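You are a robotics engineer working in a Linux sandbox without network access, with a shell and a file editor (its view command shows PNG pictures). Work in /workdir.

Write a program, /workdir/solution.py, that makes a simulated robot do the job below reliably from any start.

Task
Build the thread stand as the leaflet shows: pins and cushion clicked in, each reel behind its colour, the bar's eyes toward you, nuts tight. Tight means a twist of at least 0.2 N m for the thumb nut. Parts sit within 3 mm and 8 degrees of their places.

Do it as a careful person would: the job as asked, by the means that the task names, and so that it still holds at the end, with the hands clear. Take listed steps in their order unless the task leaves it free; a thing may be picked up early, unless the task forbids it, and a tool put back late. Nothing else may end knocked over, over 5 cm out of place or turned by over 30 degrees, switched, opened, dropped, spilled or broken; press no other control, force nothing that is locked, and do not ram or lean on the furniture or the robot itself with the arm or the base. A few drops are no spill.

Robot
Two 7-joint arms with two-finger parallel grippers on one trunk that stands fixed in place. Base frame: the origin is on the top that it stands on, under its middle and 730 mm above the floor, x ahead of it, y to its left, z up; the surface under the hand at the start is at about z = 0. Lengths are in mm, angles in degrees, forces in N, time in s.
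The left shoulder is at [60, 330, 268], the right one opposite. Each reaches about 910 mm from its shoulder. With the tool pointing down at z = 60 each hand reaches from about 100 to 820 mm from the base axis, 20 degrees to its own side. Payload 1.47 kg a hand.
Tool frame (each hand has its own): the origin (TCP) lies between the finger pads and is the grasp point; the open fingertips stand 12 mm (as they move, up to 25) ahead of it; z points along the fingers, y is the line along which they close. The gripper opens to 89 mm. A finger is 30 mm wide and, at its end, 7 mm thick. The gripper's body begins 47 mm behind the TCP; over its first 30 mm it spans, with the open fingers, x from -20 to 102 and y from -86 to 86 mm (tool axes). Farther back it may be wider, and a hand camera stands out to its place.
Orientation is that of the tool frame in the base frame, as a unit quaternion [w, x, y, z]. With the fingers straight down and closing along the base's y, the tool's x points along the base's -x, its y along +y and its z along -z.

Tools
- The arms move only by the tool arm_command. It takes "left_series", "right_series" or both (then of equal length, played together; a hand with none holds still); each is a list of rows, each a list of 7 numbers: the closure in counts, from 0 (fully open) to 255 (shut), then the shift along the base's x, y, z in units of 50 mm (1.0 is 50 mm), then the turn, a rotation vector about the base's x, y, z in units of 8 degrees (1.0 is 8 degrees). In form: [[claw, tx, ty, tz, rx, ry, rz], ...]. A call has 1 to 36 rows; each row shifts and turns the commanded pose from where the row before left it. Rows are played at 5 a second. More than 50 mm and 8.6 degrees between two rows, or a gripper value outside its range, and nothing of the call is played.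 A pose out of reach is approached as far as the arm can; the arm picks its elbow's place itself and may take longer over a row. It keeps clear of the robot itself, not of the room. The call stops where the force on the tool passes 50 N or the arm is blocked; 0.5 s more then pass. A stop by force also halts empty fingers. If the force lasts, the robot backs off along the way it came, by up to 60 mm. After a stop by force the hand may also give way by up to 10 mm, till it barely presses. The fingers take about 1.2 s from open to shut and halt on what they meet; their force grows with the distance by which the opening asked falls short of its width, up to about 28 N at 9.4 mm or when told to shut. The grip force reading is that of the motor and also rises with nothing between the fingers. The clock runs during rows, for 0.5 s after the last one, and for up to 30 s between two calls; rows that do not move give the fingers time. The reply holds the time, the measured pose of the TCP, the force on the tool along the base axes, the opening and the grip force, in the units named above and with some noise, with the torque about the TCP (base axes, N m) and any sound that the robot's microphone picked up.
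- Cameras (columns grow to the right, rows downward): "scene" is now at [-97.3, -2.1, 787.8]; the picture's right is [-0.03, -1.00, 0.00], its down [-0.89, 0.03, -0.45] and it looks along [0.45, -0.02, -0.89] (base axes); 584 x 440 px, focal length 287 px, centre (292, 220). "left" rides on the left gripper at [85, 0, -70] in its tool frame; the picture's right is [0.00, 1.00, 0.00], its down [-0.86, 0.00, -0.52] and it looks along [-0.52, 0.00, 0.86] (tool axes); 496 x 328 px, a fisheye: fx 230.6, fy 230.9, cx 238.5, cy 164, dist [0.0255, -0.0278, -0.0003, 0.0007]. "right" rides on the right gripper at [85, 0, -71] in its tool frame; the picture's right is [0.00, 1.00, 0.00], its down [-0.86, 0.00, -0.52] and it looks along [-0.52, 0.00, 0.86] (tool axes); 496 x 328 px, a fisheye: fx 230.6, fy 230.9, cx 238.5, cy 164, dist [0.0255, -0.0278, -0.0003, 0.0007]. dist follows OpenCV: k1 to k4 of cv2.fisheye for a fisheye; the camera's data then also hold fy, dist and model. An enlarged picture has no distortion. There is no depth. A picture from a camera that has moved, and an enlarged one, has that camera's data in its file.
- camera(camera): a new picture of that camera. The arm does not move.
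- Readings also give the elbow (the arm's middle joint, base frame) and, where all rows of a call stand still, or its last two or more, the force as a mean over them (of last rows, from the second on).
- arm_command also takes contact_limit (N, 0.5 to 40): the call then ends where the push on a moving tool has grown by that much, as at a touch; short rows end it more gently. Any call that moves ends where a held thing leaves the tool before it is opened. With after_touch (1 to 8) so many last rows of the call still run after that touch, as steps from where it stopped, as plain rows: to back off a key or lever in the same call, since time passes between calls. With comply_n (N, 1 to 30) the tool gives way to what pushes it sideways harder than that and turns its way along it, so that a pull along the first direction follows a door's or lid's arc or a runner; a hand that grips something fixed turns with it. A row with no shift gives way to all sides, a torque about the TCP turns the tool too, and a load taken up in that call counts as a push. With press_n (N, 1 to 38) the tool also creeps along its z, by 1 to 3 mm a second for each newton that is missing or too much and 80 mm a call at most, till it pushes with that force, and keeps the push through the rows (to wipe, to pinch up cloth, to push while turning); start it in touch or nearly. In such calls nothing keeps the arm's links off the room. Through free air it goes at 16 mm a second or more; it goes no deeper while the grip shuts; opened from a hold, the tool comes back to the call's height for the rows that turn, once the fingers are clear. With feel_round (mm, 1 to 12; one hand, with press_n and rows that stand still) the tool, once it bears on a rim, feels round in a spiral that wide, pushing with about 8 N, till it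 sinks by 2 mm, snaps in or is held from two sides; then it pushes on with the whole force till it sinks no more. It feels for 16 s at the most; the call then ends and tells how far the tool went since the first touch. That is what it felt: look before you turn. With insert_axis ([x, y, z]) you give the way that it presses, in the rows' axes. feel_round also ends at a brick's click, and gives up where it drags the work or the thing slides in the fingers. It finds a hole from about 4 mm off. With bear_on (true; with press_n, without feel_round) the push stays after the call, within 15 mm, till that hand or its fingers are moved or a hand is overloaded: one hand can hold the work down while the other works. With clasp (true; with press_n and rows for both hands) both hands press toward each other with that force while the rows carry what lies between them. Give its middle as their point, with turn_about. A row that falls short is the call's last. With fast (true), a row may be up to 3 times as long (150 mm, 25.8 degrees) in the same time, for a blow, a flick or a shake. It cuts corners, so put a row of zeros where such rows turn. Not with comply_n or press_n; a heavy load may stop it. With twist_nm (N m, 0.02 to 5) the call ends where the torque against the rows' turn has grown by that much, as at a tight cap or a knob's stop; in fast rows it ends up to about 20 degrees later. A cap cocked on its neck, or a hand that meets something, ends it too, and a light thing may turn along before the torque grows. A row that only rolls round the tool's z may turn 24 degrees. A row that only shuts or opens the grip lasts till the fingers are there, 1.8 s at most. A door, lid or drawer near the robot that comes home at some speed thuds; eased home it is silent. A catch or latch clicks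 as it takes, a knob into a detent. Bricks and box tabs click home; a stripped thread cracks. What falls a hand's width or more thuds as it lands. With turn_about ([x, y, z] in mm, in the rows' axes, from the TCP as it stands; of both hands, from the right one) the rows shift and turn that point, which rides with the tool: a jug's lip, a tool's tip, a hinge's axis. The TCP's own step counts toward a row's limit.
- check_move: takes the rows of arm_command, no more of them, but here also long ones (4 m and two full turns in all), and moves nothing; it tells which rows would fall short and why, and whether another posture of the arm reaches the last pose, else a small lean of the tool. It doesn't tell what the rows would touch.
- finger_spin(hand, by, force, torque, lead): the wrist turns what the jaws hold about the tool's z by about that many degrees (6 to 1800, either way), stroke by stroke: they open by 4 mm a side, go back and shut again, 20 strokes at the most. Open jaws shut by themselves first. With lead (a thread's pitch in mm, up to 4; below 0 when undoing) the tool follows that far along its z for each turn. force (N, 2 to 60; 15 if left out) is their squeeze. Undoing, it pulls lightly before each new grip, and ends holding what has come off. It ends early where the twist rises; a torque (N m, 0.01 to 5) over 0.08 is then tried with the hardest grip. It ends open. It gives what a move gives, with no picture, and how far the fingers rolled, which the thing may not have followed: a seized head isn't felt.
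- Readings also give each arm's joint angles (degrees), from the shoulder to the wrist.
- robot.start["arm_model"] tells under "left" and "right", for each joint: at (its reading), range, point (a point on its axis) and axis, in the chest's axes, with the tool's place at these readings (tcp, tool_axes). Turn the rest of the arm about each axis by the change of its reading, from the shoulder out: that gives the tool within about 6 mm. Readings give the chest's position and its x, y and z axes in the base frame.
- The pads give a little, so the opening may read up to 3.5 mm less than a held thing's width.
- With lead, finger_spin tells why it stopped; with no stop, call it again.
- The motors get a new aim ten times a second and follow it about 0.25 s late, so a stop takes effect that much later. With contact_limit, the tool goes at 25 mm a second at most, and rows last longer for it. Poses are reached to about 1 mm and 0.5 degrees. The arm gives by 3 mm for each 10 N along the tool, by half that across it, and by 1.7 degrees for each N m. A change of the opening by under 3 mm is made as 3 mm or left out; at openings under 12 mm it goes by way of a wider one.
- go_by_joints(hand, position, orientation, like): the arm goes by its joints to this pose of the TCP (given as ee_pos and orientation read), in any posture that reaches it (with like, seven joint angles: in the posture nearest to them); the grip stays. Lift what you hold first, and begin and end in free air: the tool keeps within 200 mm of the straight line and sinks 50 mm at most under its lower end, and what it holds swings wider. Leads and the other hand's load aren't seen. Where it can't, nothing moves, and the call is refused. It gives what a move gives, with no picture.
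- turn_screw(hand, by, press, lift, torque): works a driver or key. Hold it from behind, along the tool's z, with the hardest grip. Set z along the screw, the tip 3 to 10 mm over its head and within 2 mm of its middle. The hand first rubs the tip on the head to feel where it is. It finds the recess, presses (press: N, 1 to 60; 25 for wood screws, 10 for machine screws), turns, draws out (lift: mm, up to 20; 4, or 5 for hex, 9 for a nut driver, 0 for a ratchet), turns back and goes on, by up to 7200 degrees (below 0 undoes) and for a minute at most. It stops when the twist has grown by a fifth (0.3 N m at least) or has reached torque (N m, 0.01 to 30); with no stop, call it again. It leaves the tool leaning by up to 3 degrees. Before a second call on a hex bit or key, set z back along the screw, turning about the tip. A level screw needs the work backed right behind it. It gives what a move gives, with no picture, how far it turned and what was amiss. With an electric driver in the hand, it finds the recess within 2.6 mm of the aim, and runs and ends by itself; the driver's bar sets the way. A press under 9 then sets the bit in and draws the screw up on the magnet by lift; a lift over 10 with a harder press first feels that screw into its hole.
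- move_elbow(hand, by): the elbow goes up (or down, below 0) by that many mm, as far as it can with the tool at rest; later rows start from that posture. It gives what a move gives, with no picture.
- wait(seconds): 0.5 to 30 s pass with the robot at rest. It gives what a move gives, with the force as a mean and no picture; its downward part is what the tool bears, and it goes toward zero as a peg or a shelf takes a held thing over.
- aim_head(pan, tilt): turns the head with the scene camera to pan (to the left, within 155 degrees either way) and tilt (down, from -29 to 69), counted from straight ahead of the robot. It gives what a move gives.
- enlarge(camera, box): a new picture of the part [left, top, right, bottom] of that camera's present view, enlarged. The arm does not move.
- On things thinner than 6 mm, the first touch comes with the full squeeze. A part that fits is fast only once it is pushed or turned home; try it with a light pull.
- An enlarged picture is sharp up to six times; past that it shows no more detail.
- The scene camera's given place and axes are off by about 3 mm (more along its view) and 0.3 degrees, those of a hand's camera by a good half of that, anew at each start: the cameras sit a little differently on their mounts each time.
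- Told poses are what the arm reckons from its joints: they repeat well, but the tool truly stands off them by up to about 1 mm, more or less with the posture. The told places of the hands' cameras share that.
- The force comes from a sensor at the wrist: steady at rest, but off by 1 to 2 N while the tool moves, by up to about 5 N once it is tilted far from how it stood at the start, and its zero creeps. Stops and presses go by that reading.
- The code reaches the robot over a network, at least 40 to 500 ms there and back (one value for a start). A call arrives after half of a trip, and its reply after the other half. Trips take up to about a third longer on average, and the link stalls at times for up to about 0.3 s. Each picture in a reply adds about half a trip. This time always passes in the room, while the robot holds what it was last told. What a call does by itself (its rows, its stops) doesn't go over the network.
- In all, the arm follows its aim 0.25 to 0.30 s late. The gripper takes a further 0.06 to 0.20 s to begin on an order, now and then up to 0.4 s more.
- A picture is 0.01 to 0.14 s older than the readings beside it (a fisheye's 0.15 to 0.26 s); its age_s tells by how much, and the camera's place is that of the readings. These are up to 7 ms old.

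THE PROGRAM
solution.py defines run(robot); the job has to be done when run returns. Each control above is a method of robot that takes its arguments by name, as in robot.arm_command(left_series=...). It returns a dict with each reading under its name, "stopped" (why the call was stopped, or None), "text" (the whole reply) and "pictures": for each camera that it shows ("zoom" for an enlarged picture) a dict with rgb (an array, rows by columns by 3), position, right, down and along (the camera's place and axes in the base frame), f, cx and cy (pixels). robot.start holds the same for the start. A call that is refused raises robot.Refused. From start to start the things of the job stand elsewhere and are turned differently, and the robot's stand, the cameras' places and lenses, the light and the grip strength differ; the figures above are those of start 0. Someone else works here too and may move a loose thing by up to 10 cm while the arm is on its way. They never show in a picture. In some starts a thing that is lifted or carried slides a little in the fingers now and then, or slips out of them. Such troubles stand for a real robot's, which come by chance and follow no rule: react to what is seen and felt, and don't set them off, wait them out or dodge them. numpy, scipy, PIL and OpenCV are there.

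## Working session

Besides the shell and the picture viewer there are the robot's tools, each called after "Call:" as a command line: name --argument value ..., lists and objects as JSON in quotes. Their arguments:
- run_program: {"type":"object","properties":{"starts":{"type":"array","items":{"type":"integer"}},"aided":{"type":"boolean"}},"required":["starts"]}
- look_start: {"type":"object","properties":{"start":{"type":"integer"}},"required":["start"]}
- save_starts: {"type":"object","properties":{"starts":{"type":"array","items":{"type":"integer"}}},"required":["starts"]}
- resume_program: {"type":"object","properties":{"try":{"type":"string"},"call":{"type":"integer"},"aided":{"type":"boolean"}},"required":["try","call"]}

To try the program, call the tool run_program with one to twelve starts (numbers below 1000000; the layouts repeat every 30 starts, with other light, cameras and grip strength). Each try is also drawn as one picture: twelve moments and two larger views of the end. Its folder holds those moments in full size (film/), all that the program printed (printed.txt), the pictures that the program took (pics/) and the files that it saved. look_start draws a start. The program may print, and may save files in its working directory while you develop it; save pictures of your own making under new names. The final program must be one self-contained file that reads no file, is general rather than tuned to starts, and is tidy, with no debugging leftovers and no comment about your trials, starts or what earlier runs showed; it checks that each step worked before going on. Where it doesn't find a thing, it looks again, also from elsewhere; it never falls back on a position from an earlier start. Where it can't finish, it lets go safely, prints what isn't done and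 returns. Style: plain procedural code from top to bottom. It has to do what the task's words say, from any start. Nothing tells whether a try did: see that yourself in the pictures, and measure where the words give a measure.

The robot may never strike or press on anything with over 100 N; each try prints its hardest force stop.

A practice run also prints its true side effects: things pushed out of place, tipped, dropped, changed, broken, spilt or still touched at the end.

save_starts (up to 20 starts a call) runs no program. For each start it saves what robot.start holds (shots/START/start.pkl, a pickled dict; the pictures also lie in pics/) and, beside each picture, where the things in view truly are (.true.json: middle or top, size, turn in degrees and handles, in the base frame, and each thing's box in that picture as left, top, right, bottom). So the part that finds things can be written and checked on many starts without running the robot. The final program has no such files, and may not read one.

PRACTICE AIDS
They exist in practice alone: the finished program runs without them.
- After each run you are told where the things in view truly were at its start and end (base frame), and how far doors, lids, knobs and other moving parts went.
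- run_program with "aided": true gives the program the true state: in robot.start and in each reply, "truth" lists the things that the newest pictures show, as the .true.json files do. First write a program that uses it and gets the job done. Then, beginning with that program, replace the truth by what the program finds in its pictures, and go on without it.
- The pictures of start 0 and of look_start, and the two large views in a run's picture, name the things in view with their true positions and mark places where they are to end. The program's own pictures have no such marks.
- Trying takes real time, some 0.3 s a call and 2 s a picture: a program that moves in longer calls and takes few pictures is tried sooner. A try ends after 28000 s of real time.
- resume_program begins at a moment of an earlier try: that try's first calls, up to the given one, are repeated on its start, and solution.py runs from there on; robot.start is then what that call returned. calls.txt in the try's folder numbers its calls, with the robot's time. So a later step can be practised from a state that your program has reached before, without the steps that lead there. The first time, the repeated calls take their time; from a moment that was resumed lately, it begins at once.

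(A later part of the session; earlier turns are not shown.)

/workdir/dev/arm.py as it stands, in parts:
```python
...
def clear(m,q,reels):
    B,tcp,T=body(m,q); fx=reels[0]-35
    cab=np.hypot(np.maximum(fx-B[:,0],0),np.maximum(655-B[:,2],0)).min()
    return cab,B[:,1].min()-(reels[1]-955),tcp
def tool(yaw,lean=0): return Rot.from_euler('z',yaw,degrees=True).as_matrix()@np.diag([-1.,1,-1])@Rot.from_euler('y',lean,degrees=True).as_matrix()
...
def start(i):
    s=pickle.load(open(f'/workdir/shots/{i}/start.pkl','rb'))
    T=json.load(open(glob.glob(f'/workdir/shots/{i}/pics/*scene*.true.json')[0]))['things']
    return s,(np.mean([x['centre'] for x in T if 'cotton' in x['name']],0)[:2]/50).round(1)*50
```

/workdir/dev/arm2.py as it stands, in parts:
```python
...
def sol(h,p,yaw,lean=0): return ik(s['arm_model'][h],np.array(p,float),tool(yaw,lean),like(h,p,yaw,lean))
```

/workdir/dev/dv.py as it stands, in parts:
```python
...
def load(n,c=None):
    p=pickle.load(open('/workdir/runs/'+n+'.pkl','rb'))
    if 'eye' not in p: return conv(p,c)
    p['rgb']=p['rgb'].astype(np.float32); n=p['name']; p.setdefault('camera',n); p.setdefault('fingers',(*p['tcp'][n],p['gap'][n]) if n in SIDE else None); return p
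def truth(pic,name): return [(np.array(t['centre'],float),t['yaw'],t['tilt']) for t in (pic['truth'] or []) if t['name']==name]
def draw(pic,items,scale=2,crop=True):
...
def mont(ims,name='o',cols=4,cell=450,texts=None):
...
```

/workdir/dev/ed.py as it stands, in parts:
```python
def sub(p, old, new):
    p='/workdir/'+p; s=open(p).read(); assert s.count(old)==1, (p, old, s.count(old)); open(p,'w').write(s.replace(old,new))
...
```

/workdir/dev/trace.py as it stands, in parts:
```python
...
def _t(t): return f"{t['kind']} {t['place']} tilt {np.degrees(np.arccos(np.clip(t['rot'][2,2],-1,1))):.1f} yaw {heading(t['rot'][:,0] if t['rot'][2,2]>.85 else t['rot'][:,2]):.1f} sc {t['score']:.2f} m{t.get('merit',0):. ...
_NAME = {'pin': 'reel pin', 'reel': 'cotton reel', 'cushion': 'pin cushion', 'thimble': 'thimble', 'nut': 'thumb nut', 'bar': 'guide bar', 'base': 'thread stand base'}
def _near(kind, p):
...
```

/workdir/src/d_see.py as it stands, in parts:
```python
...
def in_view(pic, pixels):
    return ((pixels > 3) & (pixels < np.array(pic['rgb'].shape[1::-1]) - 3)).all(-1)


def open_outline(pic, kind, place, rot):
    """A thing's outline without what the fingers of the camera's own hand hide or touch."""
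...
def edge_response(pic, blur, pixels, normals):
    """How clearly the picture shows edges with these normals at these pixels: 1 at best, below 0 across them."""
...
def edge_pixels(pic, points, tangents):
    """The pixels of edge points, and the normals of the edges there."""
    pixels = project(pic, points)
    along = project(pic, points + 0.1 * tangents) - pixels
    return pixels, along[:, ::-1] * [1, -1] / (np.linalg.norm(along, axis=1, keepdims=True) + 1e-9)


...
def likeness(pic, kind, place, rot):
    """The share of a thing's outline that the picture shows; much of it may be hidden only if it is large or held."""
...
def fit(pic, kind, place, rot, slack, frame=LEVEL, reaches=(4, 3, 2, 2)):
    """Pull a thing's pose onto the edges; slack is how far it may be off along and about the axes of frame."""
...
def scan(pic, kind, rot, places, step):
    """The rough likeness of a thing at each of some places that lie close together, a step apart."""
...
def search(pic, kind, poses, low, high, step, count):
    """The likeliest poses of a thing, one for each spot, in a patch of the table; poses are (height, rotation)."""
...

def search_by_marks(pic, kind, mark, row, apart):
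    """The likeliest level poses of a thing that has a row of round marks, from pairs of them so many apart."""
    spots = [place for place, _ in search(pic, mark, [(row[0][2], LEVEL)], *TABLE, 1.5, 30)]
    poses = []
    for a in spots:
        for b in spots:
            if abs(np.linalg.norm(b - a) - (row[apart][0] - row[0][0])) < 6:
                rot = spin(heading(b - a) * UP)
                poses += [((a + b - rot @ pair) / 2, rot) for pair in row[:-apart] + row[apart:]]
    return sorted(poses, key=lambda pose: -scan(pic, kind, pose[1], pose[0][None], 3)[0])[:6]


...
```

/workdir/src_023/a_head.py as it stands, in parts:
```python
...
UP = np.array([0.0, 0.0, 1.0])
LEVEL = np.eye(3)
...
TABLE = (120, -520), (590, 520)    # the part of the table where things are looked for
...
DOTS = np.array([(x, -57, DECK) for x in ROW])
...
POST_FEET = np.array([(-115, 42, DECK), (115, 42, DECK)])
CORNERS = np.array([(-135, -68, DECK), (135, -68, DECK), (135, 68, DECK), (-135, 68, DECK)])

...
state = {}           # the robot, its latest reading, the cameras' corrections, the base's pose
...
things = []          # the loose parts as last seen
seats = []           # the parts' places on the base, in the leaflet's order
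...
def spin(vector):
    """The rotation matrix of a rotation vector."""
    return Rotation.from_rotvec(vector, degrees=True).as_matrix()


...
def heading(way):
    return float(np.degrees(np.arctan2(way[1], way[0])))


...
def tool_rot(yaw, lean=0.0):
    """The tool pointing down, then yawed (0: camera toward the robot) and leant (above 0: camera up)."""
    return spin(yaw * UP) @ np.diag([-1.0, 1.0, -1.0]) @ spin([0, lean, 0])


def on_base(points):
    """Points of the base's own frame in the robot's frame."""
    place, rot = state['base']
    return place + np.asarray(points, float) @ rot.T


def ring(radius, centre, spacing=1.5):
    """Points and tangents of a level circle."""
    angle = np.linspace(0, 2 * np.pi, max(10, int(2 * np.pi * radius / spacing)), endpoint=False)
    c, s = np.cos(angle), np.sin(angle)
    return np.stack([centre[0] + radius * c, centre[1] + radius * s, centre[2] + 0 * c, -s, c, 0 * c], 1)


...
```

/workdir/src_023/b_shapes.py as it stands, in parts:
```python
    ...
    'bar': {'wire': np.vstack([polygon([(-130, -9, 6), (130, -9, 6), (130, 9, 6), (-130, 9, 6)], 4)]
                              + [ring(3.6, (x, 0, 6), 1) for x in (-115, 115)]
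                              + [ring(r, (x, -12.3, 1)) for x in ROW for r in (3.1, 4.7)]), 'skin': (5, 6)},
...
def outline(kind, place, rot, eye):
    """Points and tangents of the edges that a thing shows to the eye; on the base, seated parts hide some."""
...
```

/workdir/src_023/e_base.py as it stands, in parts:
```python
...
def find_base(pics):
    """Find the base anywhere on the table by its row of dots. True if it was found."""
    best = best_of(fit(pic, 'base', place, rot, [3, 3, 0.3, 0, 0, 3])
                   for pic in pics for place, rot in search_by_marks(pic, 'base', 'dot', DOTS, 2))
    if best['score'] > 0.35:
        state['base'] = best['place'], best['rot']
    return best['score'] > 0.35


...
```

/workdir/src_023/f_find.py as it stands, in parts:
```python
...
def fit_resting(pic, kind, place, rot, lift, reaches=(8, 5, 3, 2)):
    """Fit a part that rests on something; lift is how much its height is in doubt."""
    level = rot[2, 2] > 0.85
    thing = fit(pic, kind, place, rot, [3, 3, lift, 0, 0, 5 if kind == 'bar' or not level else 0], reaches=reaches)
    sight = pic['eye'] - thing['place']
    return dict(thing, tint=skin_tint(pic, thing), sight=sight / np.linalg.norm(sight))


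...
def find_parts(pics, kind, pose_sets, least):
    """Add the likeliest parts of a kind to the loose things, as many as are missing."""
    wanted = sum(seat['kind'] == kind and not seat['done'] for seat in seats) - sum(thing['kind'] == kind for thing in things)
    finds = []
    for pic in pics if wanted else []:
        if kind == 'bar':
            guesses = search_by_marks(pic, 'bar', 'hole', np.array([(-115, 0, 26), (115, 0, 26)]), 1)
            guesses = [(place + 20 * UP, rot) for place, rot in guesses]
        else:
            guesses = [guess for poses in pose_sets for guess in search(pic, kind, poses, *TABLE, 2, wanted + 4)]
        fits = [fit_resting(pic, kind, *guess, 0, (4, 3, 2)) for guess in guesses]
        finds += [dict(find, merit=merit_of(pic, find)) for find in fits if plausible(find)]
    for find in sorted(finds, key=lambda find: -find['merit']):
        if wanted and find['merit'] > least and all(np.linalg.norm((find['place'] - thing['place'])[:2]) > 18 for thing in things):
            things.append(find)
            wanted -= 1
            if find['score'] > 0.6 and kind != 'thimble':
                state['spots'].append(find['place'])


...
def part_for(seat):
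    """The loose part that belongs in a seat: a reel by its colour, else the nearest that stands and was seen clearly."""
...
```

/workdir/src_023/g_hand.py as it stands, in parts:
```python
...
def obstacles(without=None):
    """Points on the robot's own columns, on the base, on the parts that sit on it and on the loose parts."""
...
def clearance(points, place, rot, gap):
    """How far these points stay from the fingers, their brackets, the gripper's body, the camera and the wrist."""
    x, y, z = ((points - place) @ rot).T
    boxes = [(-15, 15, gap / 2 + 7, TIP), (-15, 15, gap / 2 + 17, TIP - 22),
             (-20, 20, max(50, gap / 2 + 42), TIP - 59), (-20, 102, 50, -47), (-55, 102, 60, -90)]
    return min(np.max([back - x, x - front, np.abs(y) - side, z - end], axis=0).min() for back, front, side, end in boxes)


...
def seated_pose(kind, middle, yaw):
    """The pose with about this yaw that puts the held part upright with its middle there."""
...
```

```bash
cd /workdir && cat dev/arm.py dev/arm2.py | head -90; python - <<'E'
import pickle,glob
f=sorted(glob.glob('/workdir/shots/*/start.pkl'))[0]
s=pickle.load(open(f,'rb'))
for h in ('left','right'):
    m=s['arm_model'][h]
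    print(h,[ (j['range']) for j in (m['joints'] if 'joints' in m else [])] or m)
E
```

```text
import pickle,numpy as np,json,glob
from scipy.spatial.transform import Rotation as Rot
from scipy.optimize import least_squares
np.set_printoptions(precision=0,suppress=True,linewidth=200)
def fk(m,q):
    R=np.eye(3); t=np.zeros(3); P=[];A=[]
    for p,a,d in zip(np.array(m['point']),np.array(m['axis']),np.array(q)-m['at']):
        P.append(R@p+t);A.append(R@a); Q=Rot.from_rotvec(np.radians(d)*a/np.linalg.norm(a)).as_matrix()
        t=t+R@(p-Q@p); R=R@Q
    o=np.array([0,0,268.])
    return np.array(P)+o,np.array(A),R@m['tcp']+t+o,R@np.array(m['tool_axes']).T
def body(m,q):
    P,A,tcp,T=fk(m,q); w=P[4]; corner=w+342.5*A[4]*np.sign(A[4]@(P[3]-w))
    return np.vstack([np.linspace(corner,w,12),np.linspace(P[3],corner,3),np.linspace(P[1],P[3],5),[w+(P[6]-w)*[1,1,0]]]),tcp,T
def clear(m,q,reels):
    B,tcp,T=body(m,q); fx=reels[0]-35
    cab=np.hypot(np.maximum(fx-B[:,0],0),np.maximum(655-B[:,2],0)).min()
    return cab,B[:,1].min()-(reels[1]-955),tcp
def tool(yaw,lean=0): return Rot.from_euler('z',yaw,degrees=True).as_matrix()@np.diag([-1.,1,-1])@Rot.from_euler('y',lean,degrees=True).as_matrix()
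def ik(m,p,R,like):
    def f(q):
        _,_,tcp,T=fk(m,q); return np.r_[tcp-p,Rot.from_matrix(T@R.T).as_rotvec()*200,(q-like)*0.01]
    return least_squares(f,np.array(like,float)).x
def start(i):
    s=pickle.load(open(f'/workdir/shots/{i}/start.pkl','rb'))
    T=json.load(open(glob.glob(f'/workdir/shots/{i}/pics/*scene*.true.json')[0]))['things']
    return s,(np.mean([x['centre'] for x in T if 'cotton' in x['name']],0)[:2]/50).round(1)*50
import sys; sys.path.insert(0,'/workdir/dev')
from arm import *
s,reels=start(7); print(reels)
def like(h,p,yaw,lean=0):
    S=1 if h=='left' else -1; R=tool(yaw,lean); w=np.array(p)-240*R[:,2]; way=w[:2]-[60,330*S]; r=np.hypot(*way); hd=np.degrees(np.arctan2(way[1],way[0]))
    return np.array([-S*hd,0.19*r-89,0,184-0.17*r,0,75,(S*(yaw-hd))%360-180])
def sol(h,p,yaw,lean=0): return ik(s['arm_model'][h],np.array(p,float),tool(yaw,lean),like(h,p,yaw,lean))
left {'at': [35.75, -10.85, 3.44, 115.58, 0.76, 75.12, -141.09], 'range': [[-175.0, 175.0], [-116.0, 118.0], [-175.0, 175.0], [-3.0, 181.0], [-175.0, 175.0], [-95.0, 178.0], [-175.0, 175.0]], 'point': [[60.0, 330.0, 0.0], [60.0, 330.0, 0.0], [15.2, 362.2, 287.8], [55.1, 329.6, 297.7], [327.5, 108.3, 285.4], [327.5, 108.3, 285.4], [386.7, 60.3, 188.6]], 'axis': [[0.0, 0.0, -1.0], [0.5842, 0.8116, 0.0], [0.1528, -0.11, -0.9821], [0.631, 0.7757, 0.0113], [-0.752, 0.608, 0.2546], [0.6284, 0.7779, -0.0015], [-0.0009, 0.0026, 1.0]], 'slides': [False, False, False, False, False, False, False], 'tcp': [386.8, 59.9, 38.8], 'tool_axes': [[-1.0, 0.0003, -0.0009], [0.0003, 1.0, -0.0026], [0.0009, -0.0026, -1.0]]}
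right {'at': [71.73, -52.49, -38.41, 126.94, -29.93, 97.35, -138.38], 'range': [[-175.0, 175.0], [-116.0, 118.0], [-175.0, 175.0], [-3.0, 181.0], [-175.0, 175.0], [-95.0, 178.0], [-175.0, 175.0]], 'point': [[60.0, -330.0, 0.0], [60.0, -330.0, 0.0], [-12.8, -550.7, 178.4], [26.0, -537.2, 211.1], [298.7, -346.0, 322.6], [298.7, -346.0, 322.6], [355.8, -295.5, 225.8]], 'axis': [[0.0, 0.0, 1.0], [-0.9496, 0.3134, 0.0], [-0.2486, -0.7533, 0.6089], [-0.6255, 0.6048, 0.4929], [0.7405, 0.6591, 0.1309], [-0.6647, 0.7471, -0.002], [0.0035, 0.0005, -1.0]], 'slides': [False, False, False, False, False, False, False], 'tcp': [356.3, -295.4, 76.0], 'tool_axes': [[-1.0, -0.0006, -0.0035], [-0.0006, 1.0, 0.0005], [0.0035, 0.0005, -1.0]]}
```

```bash
cd /workdir && f=runs/023_start16/log.txt; a=$(grep -nE "^ *268 " $f | cut -d: -f1); sed -n "$a,+150p" $f | grep -E "near|pick (T|F)|S reel|===" | cut -c1-200 | head -30;  a=$(grep -nE "^ *489 " $f | cut -d: -f1); sed -n "$a,+50p" $f | grep -E "near|pick (T|F)|S bar|===" | cut -c1-200; f=runs/023_start7/log.txt; grep -n -B10 -A12 "passed its limit" $f | cut -c1-210 | sed -E 's/ J3 [-0-9]+ J7 [-0-9]+ E\[[^]]*\]//g'
```

```text
    S reel [436.5 287.   29. ] tilt 0.0 yaw 0.0 sc 0.74 m0.74 [-0.17, -0.48]
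    S reel [376.2 286.9  29. ] tilt 0.0 yaw 0.0 sc 0.72 m0.72 [0.15, 0.19]
    S reel [301.6 205.6  20. ] tilt 90.0 yaw -152.4 sc 0.78 m0.64 [-0.45, 0.36]
    near reel [301.9 206.2  18.8] tilt 90.0 yaw 27.9 sc 0.87 m0.00 [-0.41, 0.32] was [301.6 205.6  20. ] 0.78 T (array([302., 206.,  19.]), -62.0, 90)
    pick False reel
    S reel [436.4 286.9  29. ] tilt 0.0 yaw 0.0 sc 0.74 m0.74 [-0.17, -0.46]
    S reel [376.2 286.8  29. ] tilt 0.0 yaw 0.0 sc 0.72 m0.72 [0.14, 0.19]
    S reel [303.2 206.7  20. ] tilt 90.0 yaw 27.8 sc 0.67 m0.68 [-0.41, 0.4]
    near reel [301.3 206.1  18.6] tilt 90.0 yaw 27.8 sc 0.87 m0.00 [-0.43, 0.34] was [303.2 206.7  20. ] 0.67 T (array([302., 206.,  19.]), -62.0, 90)
    pick False reel
    S reel [436.4 286.8  29. ] tilt 0.0 yaw 0.0 sc 0.75 m0.75 [-0.12, -0.43]
    S reel [376.1 286.7  29. ] tilt 0.0 yaw 0.0 sc 0.71 m0.71 [0.14, 0.2]
    S reel [302.5 206.6  20. ] tilt 90.0 yaw -152.2 sc 0.75 m0.75 [-0.39, 0.4]
    near reel [301.7 206.2  18.8] tilt 90.0 yaw 27.8 sc 0.87 m0.00 [-0.43, 0.33] was [302.5 206.6  20. ] 0.75 T (array([302., 206.,  19.]), -62.0, 90)
    pick True reel
    S reel [ 180.8 -129.2   29. ] tilt 0.0 yaw 0.0 sc 0.88 m0.88 [-0.39, 0.3]
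    S reel [436.2 286.3  29. ] tilt 0.0 yaw 0.0 sc 0.74 m0.74 [-0.17, -0.48]
    S reel [375.9 286.3  29. ] tilt 0.0 yaw 0.0 sc 0.72 m0.72 [0.14, 0.19]
    S bar [ 404.9 -210.2   20. ] tilt 0.0 yaw -0.1 sc 0.58 m0.58 [0.35, 0.63]
    near bar [ 405.1 -210.    19.7] tilt 0.0 yaw -0.1 sc 0.77 m0.00 [0.3, 0.5] was [ 404.9 -210.2   20. ] 0.58 T (array([ 406., -214.,   20.]), 0.0, 0)
    pick True bar
433-312  538.1 arm rise<travel | l [215.8 222.5 203.9] d[-0.2  0.3 -1.1] y156 g26.8 F[-0.3 -0.3  0. ]  
434-313  539.9 go_ travel<bring<place_part | l [210.  -23.5 204.7] d[  -6.  -245.7   -0.3] y126 g26.8 F[-0.2  0.2 -0.1]  
435-314  541.4 arm travel<bring | l [210.7 -22.7 150.9] d[ 0.3  0.4 -0.1] y126 g26.8 F[-0.2  0.1  0.3]  
436-315  541.4 enl measure_base left p091  
437-    base_in base [239.4  -0.3   0.3] tilt 0.0 yaw -89.1 sc 0.84 m0.00  T [(array([239.,   0.,  64.]), -89.0, 0)]
438-316  541.4 enl measure_held left p092  
439-    held True reel off [ 1.8  0.  19.3] tilt -10.2 lean -9.9 sc 0.87 Toff [ 2.3  0.2 18.8] Ttilt 0
440-317  544.6 arm insert | l [211.  -23.2 126.9] d[0.3 0.4 0.3] y126 g26.8 F[-0.2  0.3  0.1]  
441-318  545.8 arm settle<insert<place_part | l [211.1 -23.3 126.9] d[0.4 0.3 0.3] y126 g26.8 F[-0.2  0.1  0.1]  
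442-319  550.2 arm insert<place_part | l [210.7 -22.8  70.9] d[-0.   0.8 12.3] y126 g26.8 F[0.  0.1 0. ] stopped in row 10 (left hand): touch 
443:320  552.5 arm feel_in<insert<place_part | l [210.9 -24.2  64. ] d[ 0.2 -1.4 -6.9] y126 g26.8 F[-0.7  0.   0.2] stopped in row 3 (left hand): the force on the tool passed its limit
444-    insert True reel short 2.4 click False
445-321  554.1 arm set_gap<finish_seat<place_part | l [211.5 -25.   64.4] d[ 0.6 -0.8  0.4] y126 g42.8 F[-0.1  0.2  0.1]  
446-322  555.5 arm rise<finish_seat | l [211.6 -24.5 111.2] d[ 0.7 -0.3  0.5] y126 g42.8 F[ 0.   0.2 -0.3]  
447-323  555.5 enl sits left p093  
448-    sits False reel [208.5 -20.7  39.2] tilt 0.0 yaw -89.1 sc 0.37 m0.00  d [-1.3  1.5 -3.1] T (array([211., -25.,  44.]), -31.0, 2)
449-324  557.4 arm rise<travel | l [211.3 -24.4 205.2] d[ 0.4 -0.2  0.2] y126 g42.8 F[-0.1  0.2  0.2]  
450-325  560.2 go_ travel<park<table_pictures | l [330.3 365.1 229.8] d[119.4 389.3  24.8] y90 g42.8 F[ 0.1 -0.2  0.1]  
451-326  561.3 go_ travel<park<table_pictures | r [ 329.7 -364.4  230.1] d[-0.2 90.2  0. ] y-90 g16.8 F[0.  0.2 0.4]  
452-327  561.3 enl table_pictures<finish_seat scene p094  
453-328  561.3 enl table_pictures<finish_seat scene p095  
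454-329  561.3 enl table_pictures<finish_seat scene p096  
455-    find_base True [240.9  -3.1   0. ] T [(array([240.,  -3.,  64.]), -88.0, 0)]
```

```bash
cd /workdir && ls runs/023_start7/state* | tr '\n' ' '; cat > dev/t56.py <<'E'
exec(open('/workdir/dev/dv.py').read())
st,ai,th,se,n,p=pickle.load(open(sorted(glob.glob('/workdir/runs/023_start7/state*'))[8],'rb')); print(n)
state.update(st); things[:]=th; seats[:]=se; state['balked']=[]
seat=seats[9]; things[:]=[t for t in things if t is not part_for(seat)]
print([(t['kind'],t['place']) for t in things])
state['held']=np.array([1.8,0,19.3]), spin([0,10.2,0]).T@np.diag([-1.,1,-1]) 
for sg in (1,-1):
  state['held']=np.array([1.8,0,19.3]), tool_rot(0,-10.2).T
  pts=obstacles()
  for yaw in range(60,140,6):
    pl,y,l=seated_pose('reel',on_base(seat['at']),yaw); print(yaw,round(l,1),[round(clearance(pts,pl+u*UP,tool_rot(y,l),43),1) for u in (0,25,50)], round(clearance(pts,pl,tool_rot(y,l),27),1))
  break
E
python dev/t56.py;  f=runs/023_start7/log.txt; a=$(grep -nE "^ *304 " $f | cut -d: -f1); sed -n "$a,+12p" $f | cut -c1-200
```

```text
runs/023_start7/state0109.pkl runs/023_start7/state0155.pkl runs/023_start7/state0176.pkl runs/023_start7/state0198.pkl runs/023_start7/state0219.pkl runs/023_start7/state0240.pkl runs/023_start7/state0261.pkl runs/023_start7/state0282.pkl runs/023_start7/state0302.pkl runs/023_start7/state0330.pkl runs/023_start7/state0351.pkl runs/023_start7/state0371.pkl runs/023_start7/state0409.pkl runs/023_start7/state0432.pkl runs/023_start7/state0456.pkl runs/023_start7/state0488.pkl runs/023_start7/state0513.pkl 302
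[('bar', array([ 305.84, -215.61,   20.  ])), ('reel', array([335.31, 287.55,  29.  ])), ('reel', array([275.14, 287.2 ,  29.  ])), ('cushion', array([ 319.21, -288.93,   29.  ])), ('nut', array([ 416.41, -311.3 ,   14.  ])), ('nut', array([ 402.2 , -266.22,   14.  ]))]
60 -10.2 [np.float64(-13.8), np.float64(-15.0), np.float64(7.1)] -13.8
66 -10.2 [np.float64(-13.7), np.float64(-14.9), np.float64(7.1)] -13.7
72 -10.2 [np.float64(-13.7), np.float64(-14.7), np.float64(7.1)] -13.7
78 -10.2 [np.float64(-13.7), np.float64(-14.8), np.float64(7.1)] -13.7
84 -10.2 [np.float64(-13.8), np.float64(-15.0), np.float64(7.1)] -13.8
90 -10.2 [np.float64(-13.8), np.float64(-14.9), np.float64(7.1)] -13.8
96 -10.2 [np.float64(-13.8), np.float64(-15.0), np.float64(7.1)] -13.8
102 -10.2 [np.float64(-13.7), np.float64(-14.9), np.float64(7.1)] -13.7
108 -10.2 [np.float64(-13.7), np.float64(-14.7), np.float64(7.1)] -13.7
114 -10.2 [np.float64(-13.7), np.float64(-14.8), np.float64(7.1)] -13.7
120 -10.2 [np.float64(-13.8), np.float64(-15.0), np.float64(7.1)] -13.8
126 -10.2 [np.float64(-13.8), np.float64(-14.9), np.float64(7.1)] -13.8
132 -10.2 [np.float64(-13.8), np.float64(-15.0), np.float64(7.1)] -13.8
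138 -10.2 [np.float64(-13.7), np.float64(-14.9), np.float64(7.1)] -13.7
304  525.2 arm rise<travel | l [208.9  20.  205.4] d[-0.1 -0.2  0.4] y108 g43.2 F[-0.3 -0.2  0.4] J3 4 J7 -9 E[ 24 386 558]  
305  526.9 go_ travel<look_closely<pick | l [216.8 222.6 205.7] d[  7.8 202.4   0.7] y156 g43.2 F[0.1 0.2 0.2] J3 11 J7 -1 E[-132  385  488]  
306  528.5 arm travel<look_closely | l [216.7 222.6  99.6] d[-0.2 -0.  -0.2] y156 g43.2 F[-0.2  0.3  0. ] J3 15 J7 -1 E[-93 372 520]  
307  528.5 enl look_closely<pick left p090  
    near reel [214.8 222.7  29.5] tilt 0.0 yaw 0.0 sc 0.89 m0.00 [-0.41, 0.36] was [215.8 223.1  29. ] 0.79 T (array([215., 223.,  30.]), 0.0, 0)
308  530.0 arm pick | l [215.5 222.7  87.5] d[-0.5  0.5 -0.8] y156 g43.2 F[-0.2  0.4  0. ] J3 15 J7 -1 E[-83 369 526]  
309  532.8 arm pick | l [215.7 222.1  49.2] d[-0.3 -0.1 -0.4] y156 g43.2 F[0.  0.  0.4] J3 17 J7 -1 E[-40 351 547]  
310  534.6 arm set_gap<pick | l [215.8 222.1  49.3] d[-0.2 -0.1 -0.3] y156 g26.8 F[0.1 0.3 0.3] J3 17 J7 -1 E[-40 351 547]  
311  536.2 arm pick | l [215.7 222.2  63. ] d[-0.3 -0.  -0.6] y156 g26.8 F[-0.1  0.2 -0.4] J3 16 J7 -1 E[-58 358 540]  
    pick True reel
312  538.1 arm rise<travel | l [215.8 222.5 203.9] d[-0.2  0.3 -1.1] y156 g26.8 F[-0.3 -0.3  0. ] J3 11 J7 -0 E[-130  386  490]  
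313  539.9 go_ travel<bring<place_part | l [210.  -23.5 204.7] d[  -6.  -245.7   -0.3] y126 g26.8 F[-0.2  0.2 -0.1] J3 3 J7 10 E[ 65 315 565]  
314  541.4 arm travel<bring | l [210.7 -22.7 150.9] d[ 0.3  0.4 -0.1] y126 g26.8 F[-0.2  0.1  0.3] J3 4 J7 11 E[ 74 297 564]  
```

```bash
cd /workdir && cat > dev/t57.py <<'E'
exec(open('/workdir/dev/dv.py').read())
ims=[]
for n in sys.argv[1:]:
    p=load(n); ims.append(p['rgb'][:,:,::-1].astype(np.uint8)); print(n,p['rgb'].shape)
mont(ims,cols=min(3,len(ims)),cell=600)
E
grep -n "enl.*survey" runs/023_start16/log.txt | head -16 | awk '{print $NF, $(NF-1)}' | tr '\n' ' '; python dev/t57.py 023_start16/p0{25,26,33}
```

```text
p017 scene p018 scene p019 scene p020 left p021 right p022 scene p023 scene p024 scene p025 scene p026 scene p027 scene p028 scene p029 scene p030 scene p031 scene p072 scene 023_start16/p025 (440, 584, 3)
023_start16/p026 (440, 584, 3)
023_start16/p033 (496, 496, 3)
```

View /workdir/pics/o.png

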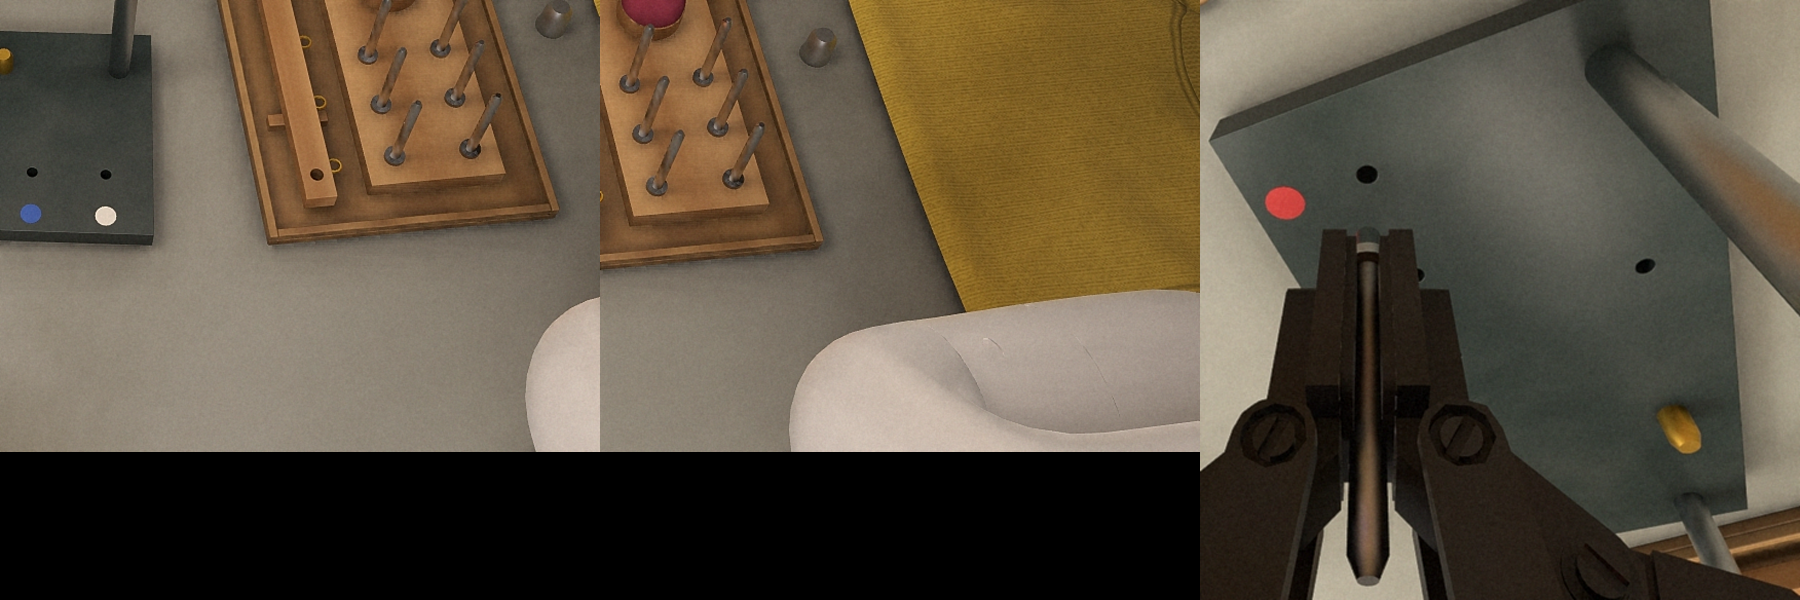

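```bash
cd /workdir && cat dev/t54.py; cat dev/t53.py; cat dev/ed.py; time python dev/t54.py 022_start{3,12,42,7,17,19} 2>&1 | cut -c1-200
```

```text
__name__='x'; exec(open('/workdir/dev/t43.py').read())
ims=[];tx=[]
for run in sys.argv[1:]:
    N=len(glob.glob(f'/workdir/runs/{run}/p0*.pkl')); P=[load(f'{run}/p{i:03d}') for i in range(N)]
    state.update(base=P[-1]['base'],missed=[],spots=[]); seats[:]=[{'kind':k,'at':at,'done':False} for k,part in PARTS.items() for at in part['seats']]
    T=sum([truth(p,'guide bar') for p in P],[])[0]; o=run[9:]
    for p in P[1:3]+[P[16]]:
        sp=[pl for pl,_ in search(p,'hole',[(26,LEVEL)],*TABLE,1.5,60)]
        rk=[[i for i,s in enumerate(sp) if np.linalg.norm((s-T[0]-[dx,0,0])[:2])<10] for dx in (-115,115)]
        F=[fit_resting(p,'bar',pl+20*UP,r,0,(4,3,2)) for pl,r in search_by_marks(p,'bar','hole',np.array([(-115,0,26),(115,0,26)]),1)]
        o+=f" | {rk} "+' '.join(f"{f['score']:.2f}{'' if plausible(f) else 'x'}{'*' if np.linalg.norm(f['place']-T[0])<12 else ''}" for f in F)
        if run==sys.argv[1]: ims.append(draw(p,F[:1],1,False))
    print(o)
mont(ims,cols=3,cell=520)
__name__='x'; exec(open('/workdir/dev/t43.py').read())
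for run in sys.argv[1:]:
    N=len(glob.glob(f'/workdir/runs/{run}/p0*.pkl')); P=[load(f'{run}/p{i:03d}') for i in range(N)]
    state.update(base=P[-1]['base'],missed=[],spots=[]); seats[:]=[{'kind':k,'at':at,'done':False} for k,part in PARTS.items() for at in part['seats']]
    Q=[P[13],P[16]]+P[3:13]; table_pictures=lambda: P[:3]; look=lambda *a: Q.pop(0); t0=time.time()
    survey(seats[12]); o=f'{run[9:]} {time.time()-t0:.0f}s'
    for kind in NAME:
        T=sum([truth(p,NAME[kind]) for p in P],[]); o+=f' | {kind[:3]} '+' '.join(f"{t['merit']:.2f}{'' if upright(t) else 'L'}"+('' if kind=='nut' or any(np.linalg.norm((t['place']-x[0])[:2])<15 for x in T) else f"!{t['place'][:2].round()}") for t in things if t['kind']==kind)
    print(o,flush=True)
def sub(p, old, new):
    p='/workdir/'+p; s=open(p).read(); assert s.count(old)==1, (p, old, s.count(old)); open(p,'w').write(s.replace(old,new))
def between(p, a, b, new):
    p='/workdir/'+p; s=open(p).read(); i=s.index(a); j=s.index(b,i) if b else len(s); open(p,'w').write(s[:i]+new+s[j:])
3 | [[2], [0]] 0.57* 0.19 0.21* 0.09 0.23* 0.20 | [[2, 54], [0]] 0.57* 0.24* 0.18 0.17 0.13 0.53* | [[], []] 0.06 0.05 0.04 0.02 0.04 0.03
12 | [[2], [0]] 0.50* 0.14 0.13 0.14 0.09 0.13 | [[1], [0]] 0.51* 0.11 0.14 0.13 0.10 0.15 | [[], []] 0.09 0.05 0.10 0.04 0.11 0.12
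42 | [[0, 53], [3]] 0.27 0.28 0.17 0.16 0.18* 0.21* | [[0, 28], [1]] 0.25 0.14 0.14 0.14 0.22 0.20 | [[], []] 0.31 0.24 0.12 0.11 0.07 0.08
7 | [[4], [0]] 0.58* 0.58* 0.09 0.08 0.07 0.07 | [[2], [0]] 0.57* 0.60* 0.23* 0.22* 0.22* 0.22* | [[0], [1]] 0.20 0.16 0.20 0.20 0.25 0.12
17 | [[2, 22], [0]] 0.08 0.13 0.16 0.08 0.55* 0.09 | [[3, 6], [0]] 0.20 0.18 0.20* 0.14 0.19* 0.14 | [[], []] 0.05 0.14 0.08 0.09 0.11 0.07
19 | [[1], [3]] 0.59* 0.13 0.55* 0.14 0.16 0.19 | [[1, 39], [0]] 0.58* 0.54* 0.16 0.18 0.18 0.22 | [[0, 51], [1]] 0.78* 0.51* 0.13 0.12 0.10 0.12
real	0m8.771s
user	0m8.638s
sys	0m0.264s
```

```bash
cd /workdir && cat > dev/t58.py <<'E'
__name__='x'; exec(open('/workdir/dev/t43.py').read())
ims=[]
for run in sys.argv[1:]:
    N=len(glob.glob(f'/workdir/runs/{run}/p0*.pkl')); P=[load(f'{run}/p{i:03d}') for i in range(N)]
    T=sum([truth(p,'guide bar') for p in P],[])[0]; print(T)
    for p in P[1:3]:
        sp=[pl for pl,_ in search(p,'hole',[(26,LEVEL)],*TABLE,1.5,60)]
        hs=[next(s for s in sp if np.linalg.norm((s-T[0]-[dx,0,0])[:2])<10) for dx in (-115,115)]
        print(hs,np.linalg.norm(hs[0]-hs[1]),[ (fit(p,'hole',h,LEVEL,[2,2,0,0,0,0])['place'].round(1).tolist()) for h in hs])
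        for fl in (0,180):
            r=spin((heading(hs[1]-hs[0])+fl)*UP); pl=(hs[0]+hs[1])/2-6*UP
            f=fit_resting(p,'bar',pl,r,0,(4,3,2)); print(fl,scan(p,'bar',r,pl[None],3),scan(p,'bar',r,pl[None],1),f['score'],f['place'])
        ims.append(draw(p,[f],2))
mont(ims,cols=2,cell=700)
E
python dev/t58.py 022_start42; python dev/t58.py 022_start3 >/dev/null; python dev/t58.py 022_start42 > /dev/null
```

```text
(array([ 405., -120.,   20.]), 0.0, 0)
[array([ 294., -115.,   26.]), array([ 523.5, -115. ,   26. ])] 229.5 [[293.5, -115.4, 26.0], [523.0, -114.6, 26.0]]
0 [0.47] [0.47] 0.6069981580949964 [ 408.47 -115.04   20.  ]
180 [0.42] [0.42] 0.5599603136734229 [ 408.19 -114.99   20.  ]
[array([ 294., -115.,   26.]), array([ 523.5, -115. ,   26. ])] 229.5 [[293.6, -115.4, 26.0], [523.3, -114.6, 26.0]]
0 [0.49] [0.49] 0.6302926428173933 [ 408.55 -115.1    20.  ]
180 [0.41] [0.41] 0.5410211564437752 [ 408.32 -115.05   20.  ]
```

```bash
cd /workdir && python - <<'E'
exec(open('dev/ed.py').read())
sub('src/d_see.py','''def search_by_marks(pic, kind, mark, row, apart):
    """The likeliest level poses of a thing that has a row of round marks, from pairs of them so many apart."""
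    spots = [place for place, _ in search(pic, mark, [(row[0][2], LEVEL)], *TABLE, 1.5, 30)]''','''def search_by_marks(pic, kind, height, mark, row, apart):
    """The likeliest level poses of a thing that has a row of round marks, from pairs of them so many apart."""
    spots = [place for place, _ in search(pic, mark, [(height + row[0][2], LEVEL)], *TABLE, 1.5, 30)]''')
sub('src/e_base.py',"search_by_marks(pic, 'base', 'dot', DOTS, 2)","search_by_marks(pic, 'base', 0, 'dot', DOTS, 2)")
sub('src/f_find.py','''            guesses = search_by_marks(pic, 'bar', 'hole', np.array([(-115, 0, 26), (115, 0, 26)]), 1)
            guesses = [(place + 20 * UP, rot) for place, rot in guesses]
''','''            guesses = [guess for height in (20, 7) for guess in search_by_marks(pic, 'bar', height, 'hole', BAR_HOLES, 1)]
''')
sub('src/a_head.py',"CORNERS = np","BAR_HOLES = np.array([(-115, 0, 6), (115, 0, 6)])    # in the bar's own frame\nCORNERS = np")
sub('src/b_shapes.py',"[ring(3.6, (x, 0, 6), 1) for x in (-115, 115)]","[ring(3.6, hole, 1) for hole in BAR_HOLES]")
sub('dev/t54.py',"fit_resting(p,'bar',pl+20*UP,r,0,(4,3,2)) for pl,r in search_by_marks(p,'bar','hole',np.array([(-115,0,26),(115,0,26)]),1)","fit_resting(p,'bar',pl,r,0,(4,3,2)) for h in (20,7) for pl,r in search_by_marks(p,'bar',h,'hole',BAR_HOLES,1)[:3]")
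E
python dev/t54.py 022_start{3,12,42,7,17,19,24,54} 2>&1 | cut -c1-200
cat > dev/t59.py <<'E'
# hover pictures: scores of the true pose, by variant
exec(open('/workdir/dev/dv.py').read())
import re,collections
NAME={'pin': 'reel pin', 'reel': 'cotton reel', 'cushion': 'pin cushion', 'thimble': 'thimble', 'nut': 'thumb nut', 'bar': 'guide bar'}
R=collections.defaultdict(list); bad=[]
for d in sorted(glob.glob('/workdir/runs/023_*')):
    L=open(d+'/log.txt').read().split('\n')
    for i,l in enumerate(L):
        if 'enl look_closely' in l and L[i+1].startswith('    near'):
            m=re.match(r'\s+near (\w+) \[([^]]*)\] tilt ([\d.]+)',L[i+1]); kind=m[1]
            if float(m[3])>5 or kind=='bar': continue
            pl=np.array(m[2].split(),float); p=load(d.split('/')[-1]+'/'+l.split()[5]); T=truth(p,NAME[kind])
            ok=any(np.linalg.norm(t[0]-pl)<3.5 and t[2]<8 for t in T) or (kind=='nut' and not T)
            pix,nor=edge_pixels(p,*open_outline(p,kind,pl,LEVEL)); sh=in_view(p,pix); f=np.clip(edge_response(p,1.0,pix,nor)/0.8,-0.3,1)[sh]
            tot=len(outline(kind,pl,LEVEL,p['eye'])[0])
            R[kind,ok].append((likeness(p,kind,pl,LEVEL),f.mean(),len(f)/tot))
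            if ok and R[kind,ok][-1][0]<0.5: bad.append(draw(p,[dict(kind=kind,place=pl,rot=LEVEL)],2)); print(d[-7:],l.split()[5],R[kind,ok][-1])
for k,v in R.items(): v=np.array(v); print(k,len(v),'min',v.min(0),'med',np.median(v,0),'max',v.max(0))
mont(bad[:6],cols=6,cell=280)
E
python dev/t59.py
```

```text
3 | [[2], [0]] 0.54* 0.57* 0.23* 0.48 0.41 0.26 | [[2, 54], [0]] 0.57* 0.53* 0.24 0.42 0.42 0.24 | [[], []] 0.06 0.07 0.05 0.05 0.09 0.09
12 | [[2], [0]] 0.52* 0.50* 0.14 0.41 0.44 0.20 | [[1], [0]] 0.49* 0.51* 0.15 0.45 0.41 0.19 | [[], []] 0.09 0.10 0.09 0.12 0.11 0.09
42 | [[0, 53], [3]] 0.61* 0.56* 0.28 0.54 0.50 0.25 | [[0, 28], [1]] 0.63* 0.54* 0.18* 0.54 0.48 0.25 | [[], []] 0.31 0.24 0.08 0.15 0.09 0.12
7 | [[4], [0]] 0.58* 0.58* 0.13 0.49 0.50 0.15 | [[2], [0]] 0.60* 0.57* 0.23* 0.50 0.52 0.24 | [[0], [1]] 0.77* 0.45* 0.25 0.28 0.26 0.19
17 | [[2, 22], [0]] 0.61* 0.55* 0.15 0.50 0.47 0.25 | [[3, 6], [0]] 0.61* 0.55* 0.24 0.52 0.47 0.23 | [[], []] 0.11 0.14 0.11 0.16 0.12 0.11
19 | [[1], [3]] 0.59* 0.55* 0.20 0.53 0.51 0.23 | [[1, 39], [0]] 0.58* 0.54* 0.22 0.53 0.49 0.24 | [[0, 51], [1]] 0.78* 0.51* 0.17 0.28 0.28 0.20
24 | [[4], []] 0.40* 0.39* 0.17 0.13 0.13 0.11 | [[1], []] 0.41* 0.41* 0.21 0.22 0.17 0.15 | [[0], [3]] 0.77* 0.52* 0.27 0.26 0.25 0.23
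54 | [[14], [53]] 0.52* 0.53* 0.20 0.15 0.16 0.16 | [[], []] 0.50* 0.50* 0.22 0.16 0.15 0.15 | [[1], [0]] 0.77* 0.51* 0.18 0.28 0.22 0.25
start14 p045 (0.2629995119544514, np.float64(0.4858072474802043), 1.0)
start14 p084 (0.36087300437681463, np.float64(0.6321914617065643), 1.0)
start19 p046 (0.35534488765224514, np.float64(0.6311040897824602), 1.0)
start24 p039 (0.36798651264600263, np.float64(0.6324573064056215), 1.0)
_start7 p042 (0.3113253833599206, np.float64(0.5046351931415521), 1.0)
_start7 p062 (0.42548594516728677, np.float64(0.6979062677974579), 1.0)
('pin', True) 57 min [0.26 0.49 1.  ] med [0.73 0.83 1.  ] max [0.83 0.89 1.  ]
('reel', True) 36 min [0.74 0.75 1.  ] med [0.85 0.87 1.  ] max [0.91 0.92 1.  ]
('thimble', False) 4 min [0.15 0.2  1.  ] med [0.2  0.24 1.  ] max [0.22 0.26 1.  ]
('reel', False) 1 min [0.95 0.95 1.  ] med [0.95 0.95 1.  ] max [0.95 0.95 1.  ]
('thimble', True) 4 min [0.72 0.75 1.  ] med [0.75 0.79 1.  ] max [0.82 0.85 1.  ]
('cushion', True) 4 min [0.76 0.81 1.  ] med [0.81 0.82 1.  ] max [0.85 0.86 1.  ]
('nut', True) 6 min [0.83 0.86 1.  ] med [0.86 0.88 1.  ] max [0.87 0.89 1.  ]
('pin', False) 2 min [0.26 0.31 1.  ] med [0.27 0.31 1.  ] max [0.29 0.31 1.  ]
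```

View /workdir/pics/o.png

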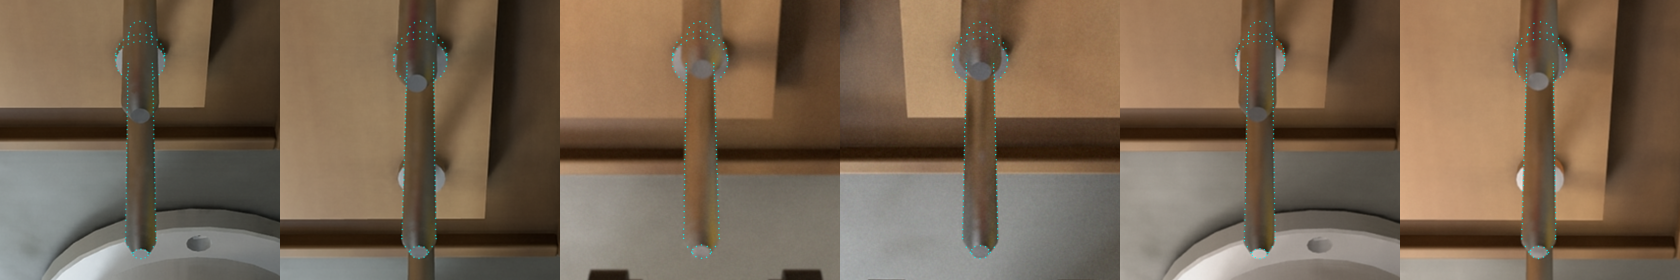

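```bash
cd /workdir && ls dev | tr '\n' ' '; cat dev/ins.py | head -30; cat > dev/t60.py <<'E'
exec(open('/workdir/dev/arm2.py').read())
for H in ((330,0,235),(380,0,235)):
  for b in (30,45,60,90):
    for h,S in (('left',1),('right',-1)):
        o=f'{H} b{b} {h:5s}'
        for nm,yaw,lean in (('in',90*S,b),('out',-90*S,-b)):
            p=np.array(H)-30*tool(yaw,lean)[:,2]; q=sol(h,p,yaw,lean); c=clear(s['arm_model'][h],q,reels)
            o+=f' | {nm} {q} cab {c[0]:.0f} err {np.linalg.norm(c[2]-p):.0f}'
        if h=='left' or b==45: print(o)
E
python dev/t60.py
```

```text
arm.py arm2.py cal.pkl cal0.pkl dv.py e1.py e10.py e2.py e20.py e21.py e3.py e4.py e5.py e6.py e7.py e8.py e9.py ed.py ins.py l.sh lib0.py m1.py m2.py m3.py m4.py mk.sh mont.py s.sh shapes.py t30.py t31.py t32.py t33.py t34.py t35.py t36.py t37.py t38.py t39.py t40.py t41.py t42.py t43.py t44.py t45.py t46.py t47.py t48.py t49.py t50.py t51.py t52.py t53.py t54.py t55.py t56.py t57.py t58.py t59.py trace.py tune.py v.sh vt.py wrap.py x1.py import re,sys,glob,numpy as np
for d in sorted(sum([glob.glob('/workdir/runs/'+p) for p in sys.argv[1:]],[])):
    L=open(d+'/log.txt').read().split('\n'); print(d[-12:])
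    for i,l in enumerate(L):
        if l.startswith('    held'): held=l
        if ' arm insert |' in l:
            g=lambda s,k: np.array(re.search(k+r'\[([^\]]*)\]',s).group(1).split(),float)
            p=g(l,r'\| [lr] '); dd=g(l,' d'); yaw=float(re.search(r' y(-?\d+)',l).group(1)); F=g(l,' F')
            s=f"  {held.split()[2]:8s} yaw {yaw:5.0f} touch {dd[2]-3:5.1f} F {F}"
            if 'feel_in' in L[i+1]:
                m=g(L[i+1],' d'); c,sn=np.cos(np.radians(yaw)),np.sin(np.radians(yaw))
                t=float(L[i+1].split()[1])-float(l.split()[1])
                s+=f" went x {-(m[0]*c+m[1]*sn):5.1f} y {-m[0]*sn+m[1]*c:5.1f} z {m[2]:5.1f} t {t:4.1f}"
            k=next(x for x in L[i:] if x.startswith('    insert'))
            print(s,k.split()[1],k.split()[-1])
[275. 255.]
(330, 0, 235) b30 left  | in [ 46. -25.  -5. 144.  29.  45. -67.] cab 146 err 0 | out [ 46. -25.  -5. 144.  29.  45. 113.] cab 146 err 0
(330, 0, 235) b45 left  | in [ 43. -29.  -7. 151.  53.  41. -90.] cab 164 err 0 | out [ 43. -29.  -7. 151.  53.  41.  90.] cab 164 err 0
(330, 0, 235) b45 right | in [ 43. -29.  -7. 151.  53.  41. -90.] cab 164 err 0 | out [ 43. -29.  -7. 151.  53.  41.  90.] cab 164 err 0
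(330, 0, 235) b60 left  | in [  30.  -28.   -2.  156.   79.   50. -116.] cab 174 err 0 | out [ 30. -28.  -2. 156.  79.  50.  64.] cab 174 err 0
(330, 0, 235) b90 left  | in [  15.   -9.   -2.  160.  101.   84. -152.] cab 118 err 0 | out [ 15.  -9.  -2. 160. 101.  84.  28.] cab 118 err 0
(380, 0, 235) b30 left  | in [ 39. -17.  -3. 136.  32.  47. -74.] cab 119 err 0 | out [ 39. -17.  -3. 136.  32.  47. 106.] cab 119 err 0
(380, 0, 235) b45 left  | in [ 34. -19.  -4. 143.  56.  46. -97.] cab 133 err 0 | out [ 34. -19.  -4. 143.  56.  46.  83.] cab 133 err 0
(380, 0, 235) b45 right | in [ 34. -19.  -4. 143.  56.  46. -97.] cab 133 err 0 | out [ 34. -19.  -4. 143.  56.  46.  83.] cab 133 err 0
(380, 0, 235) b60 left  | in [  25.  -17.   -1.  147.   78.   54. -119.] cab 137 err 0 | out [ 25. -17.  -1. 147.  78.  54.  61.] cab 137 err 0
(380, 0, 235) b90 left  | in [  11.   -0.   -0.  151.   99.   85. -151.] cab 84 err 0 | out [ 11.  -0.  -0. 151.  99.  85.  29.] cab 84 err 0
```

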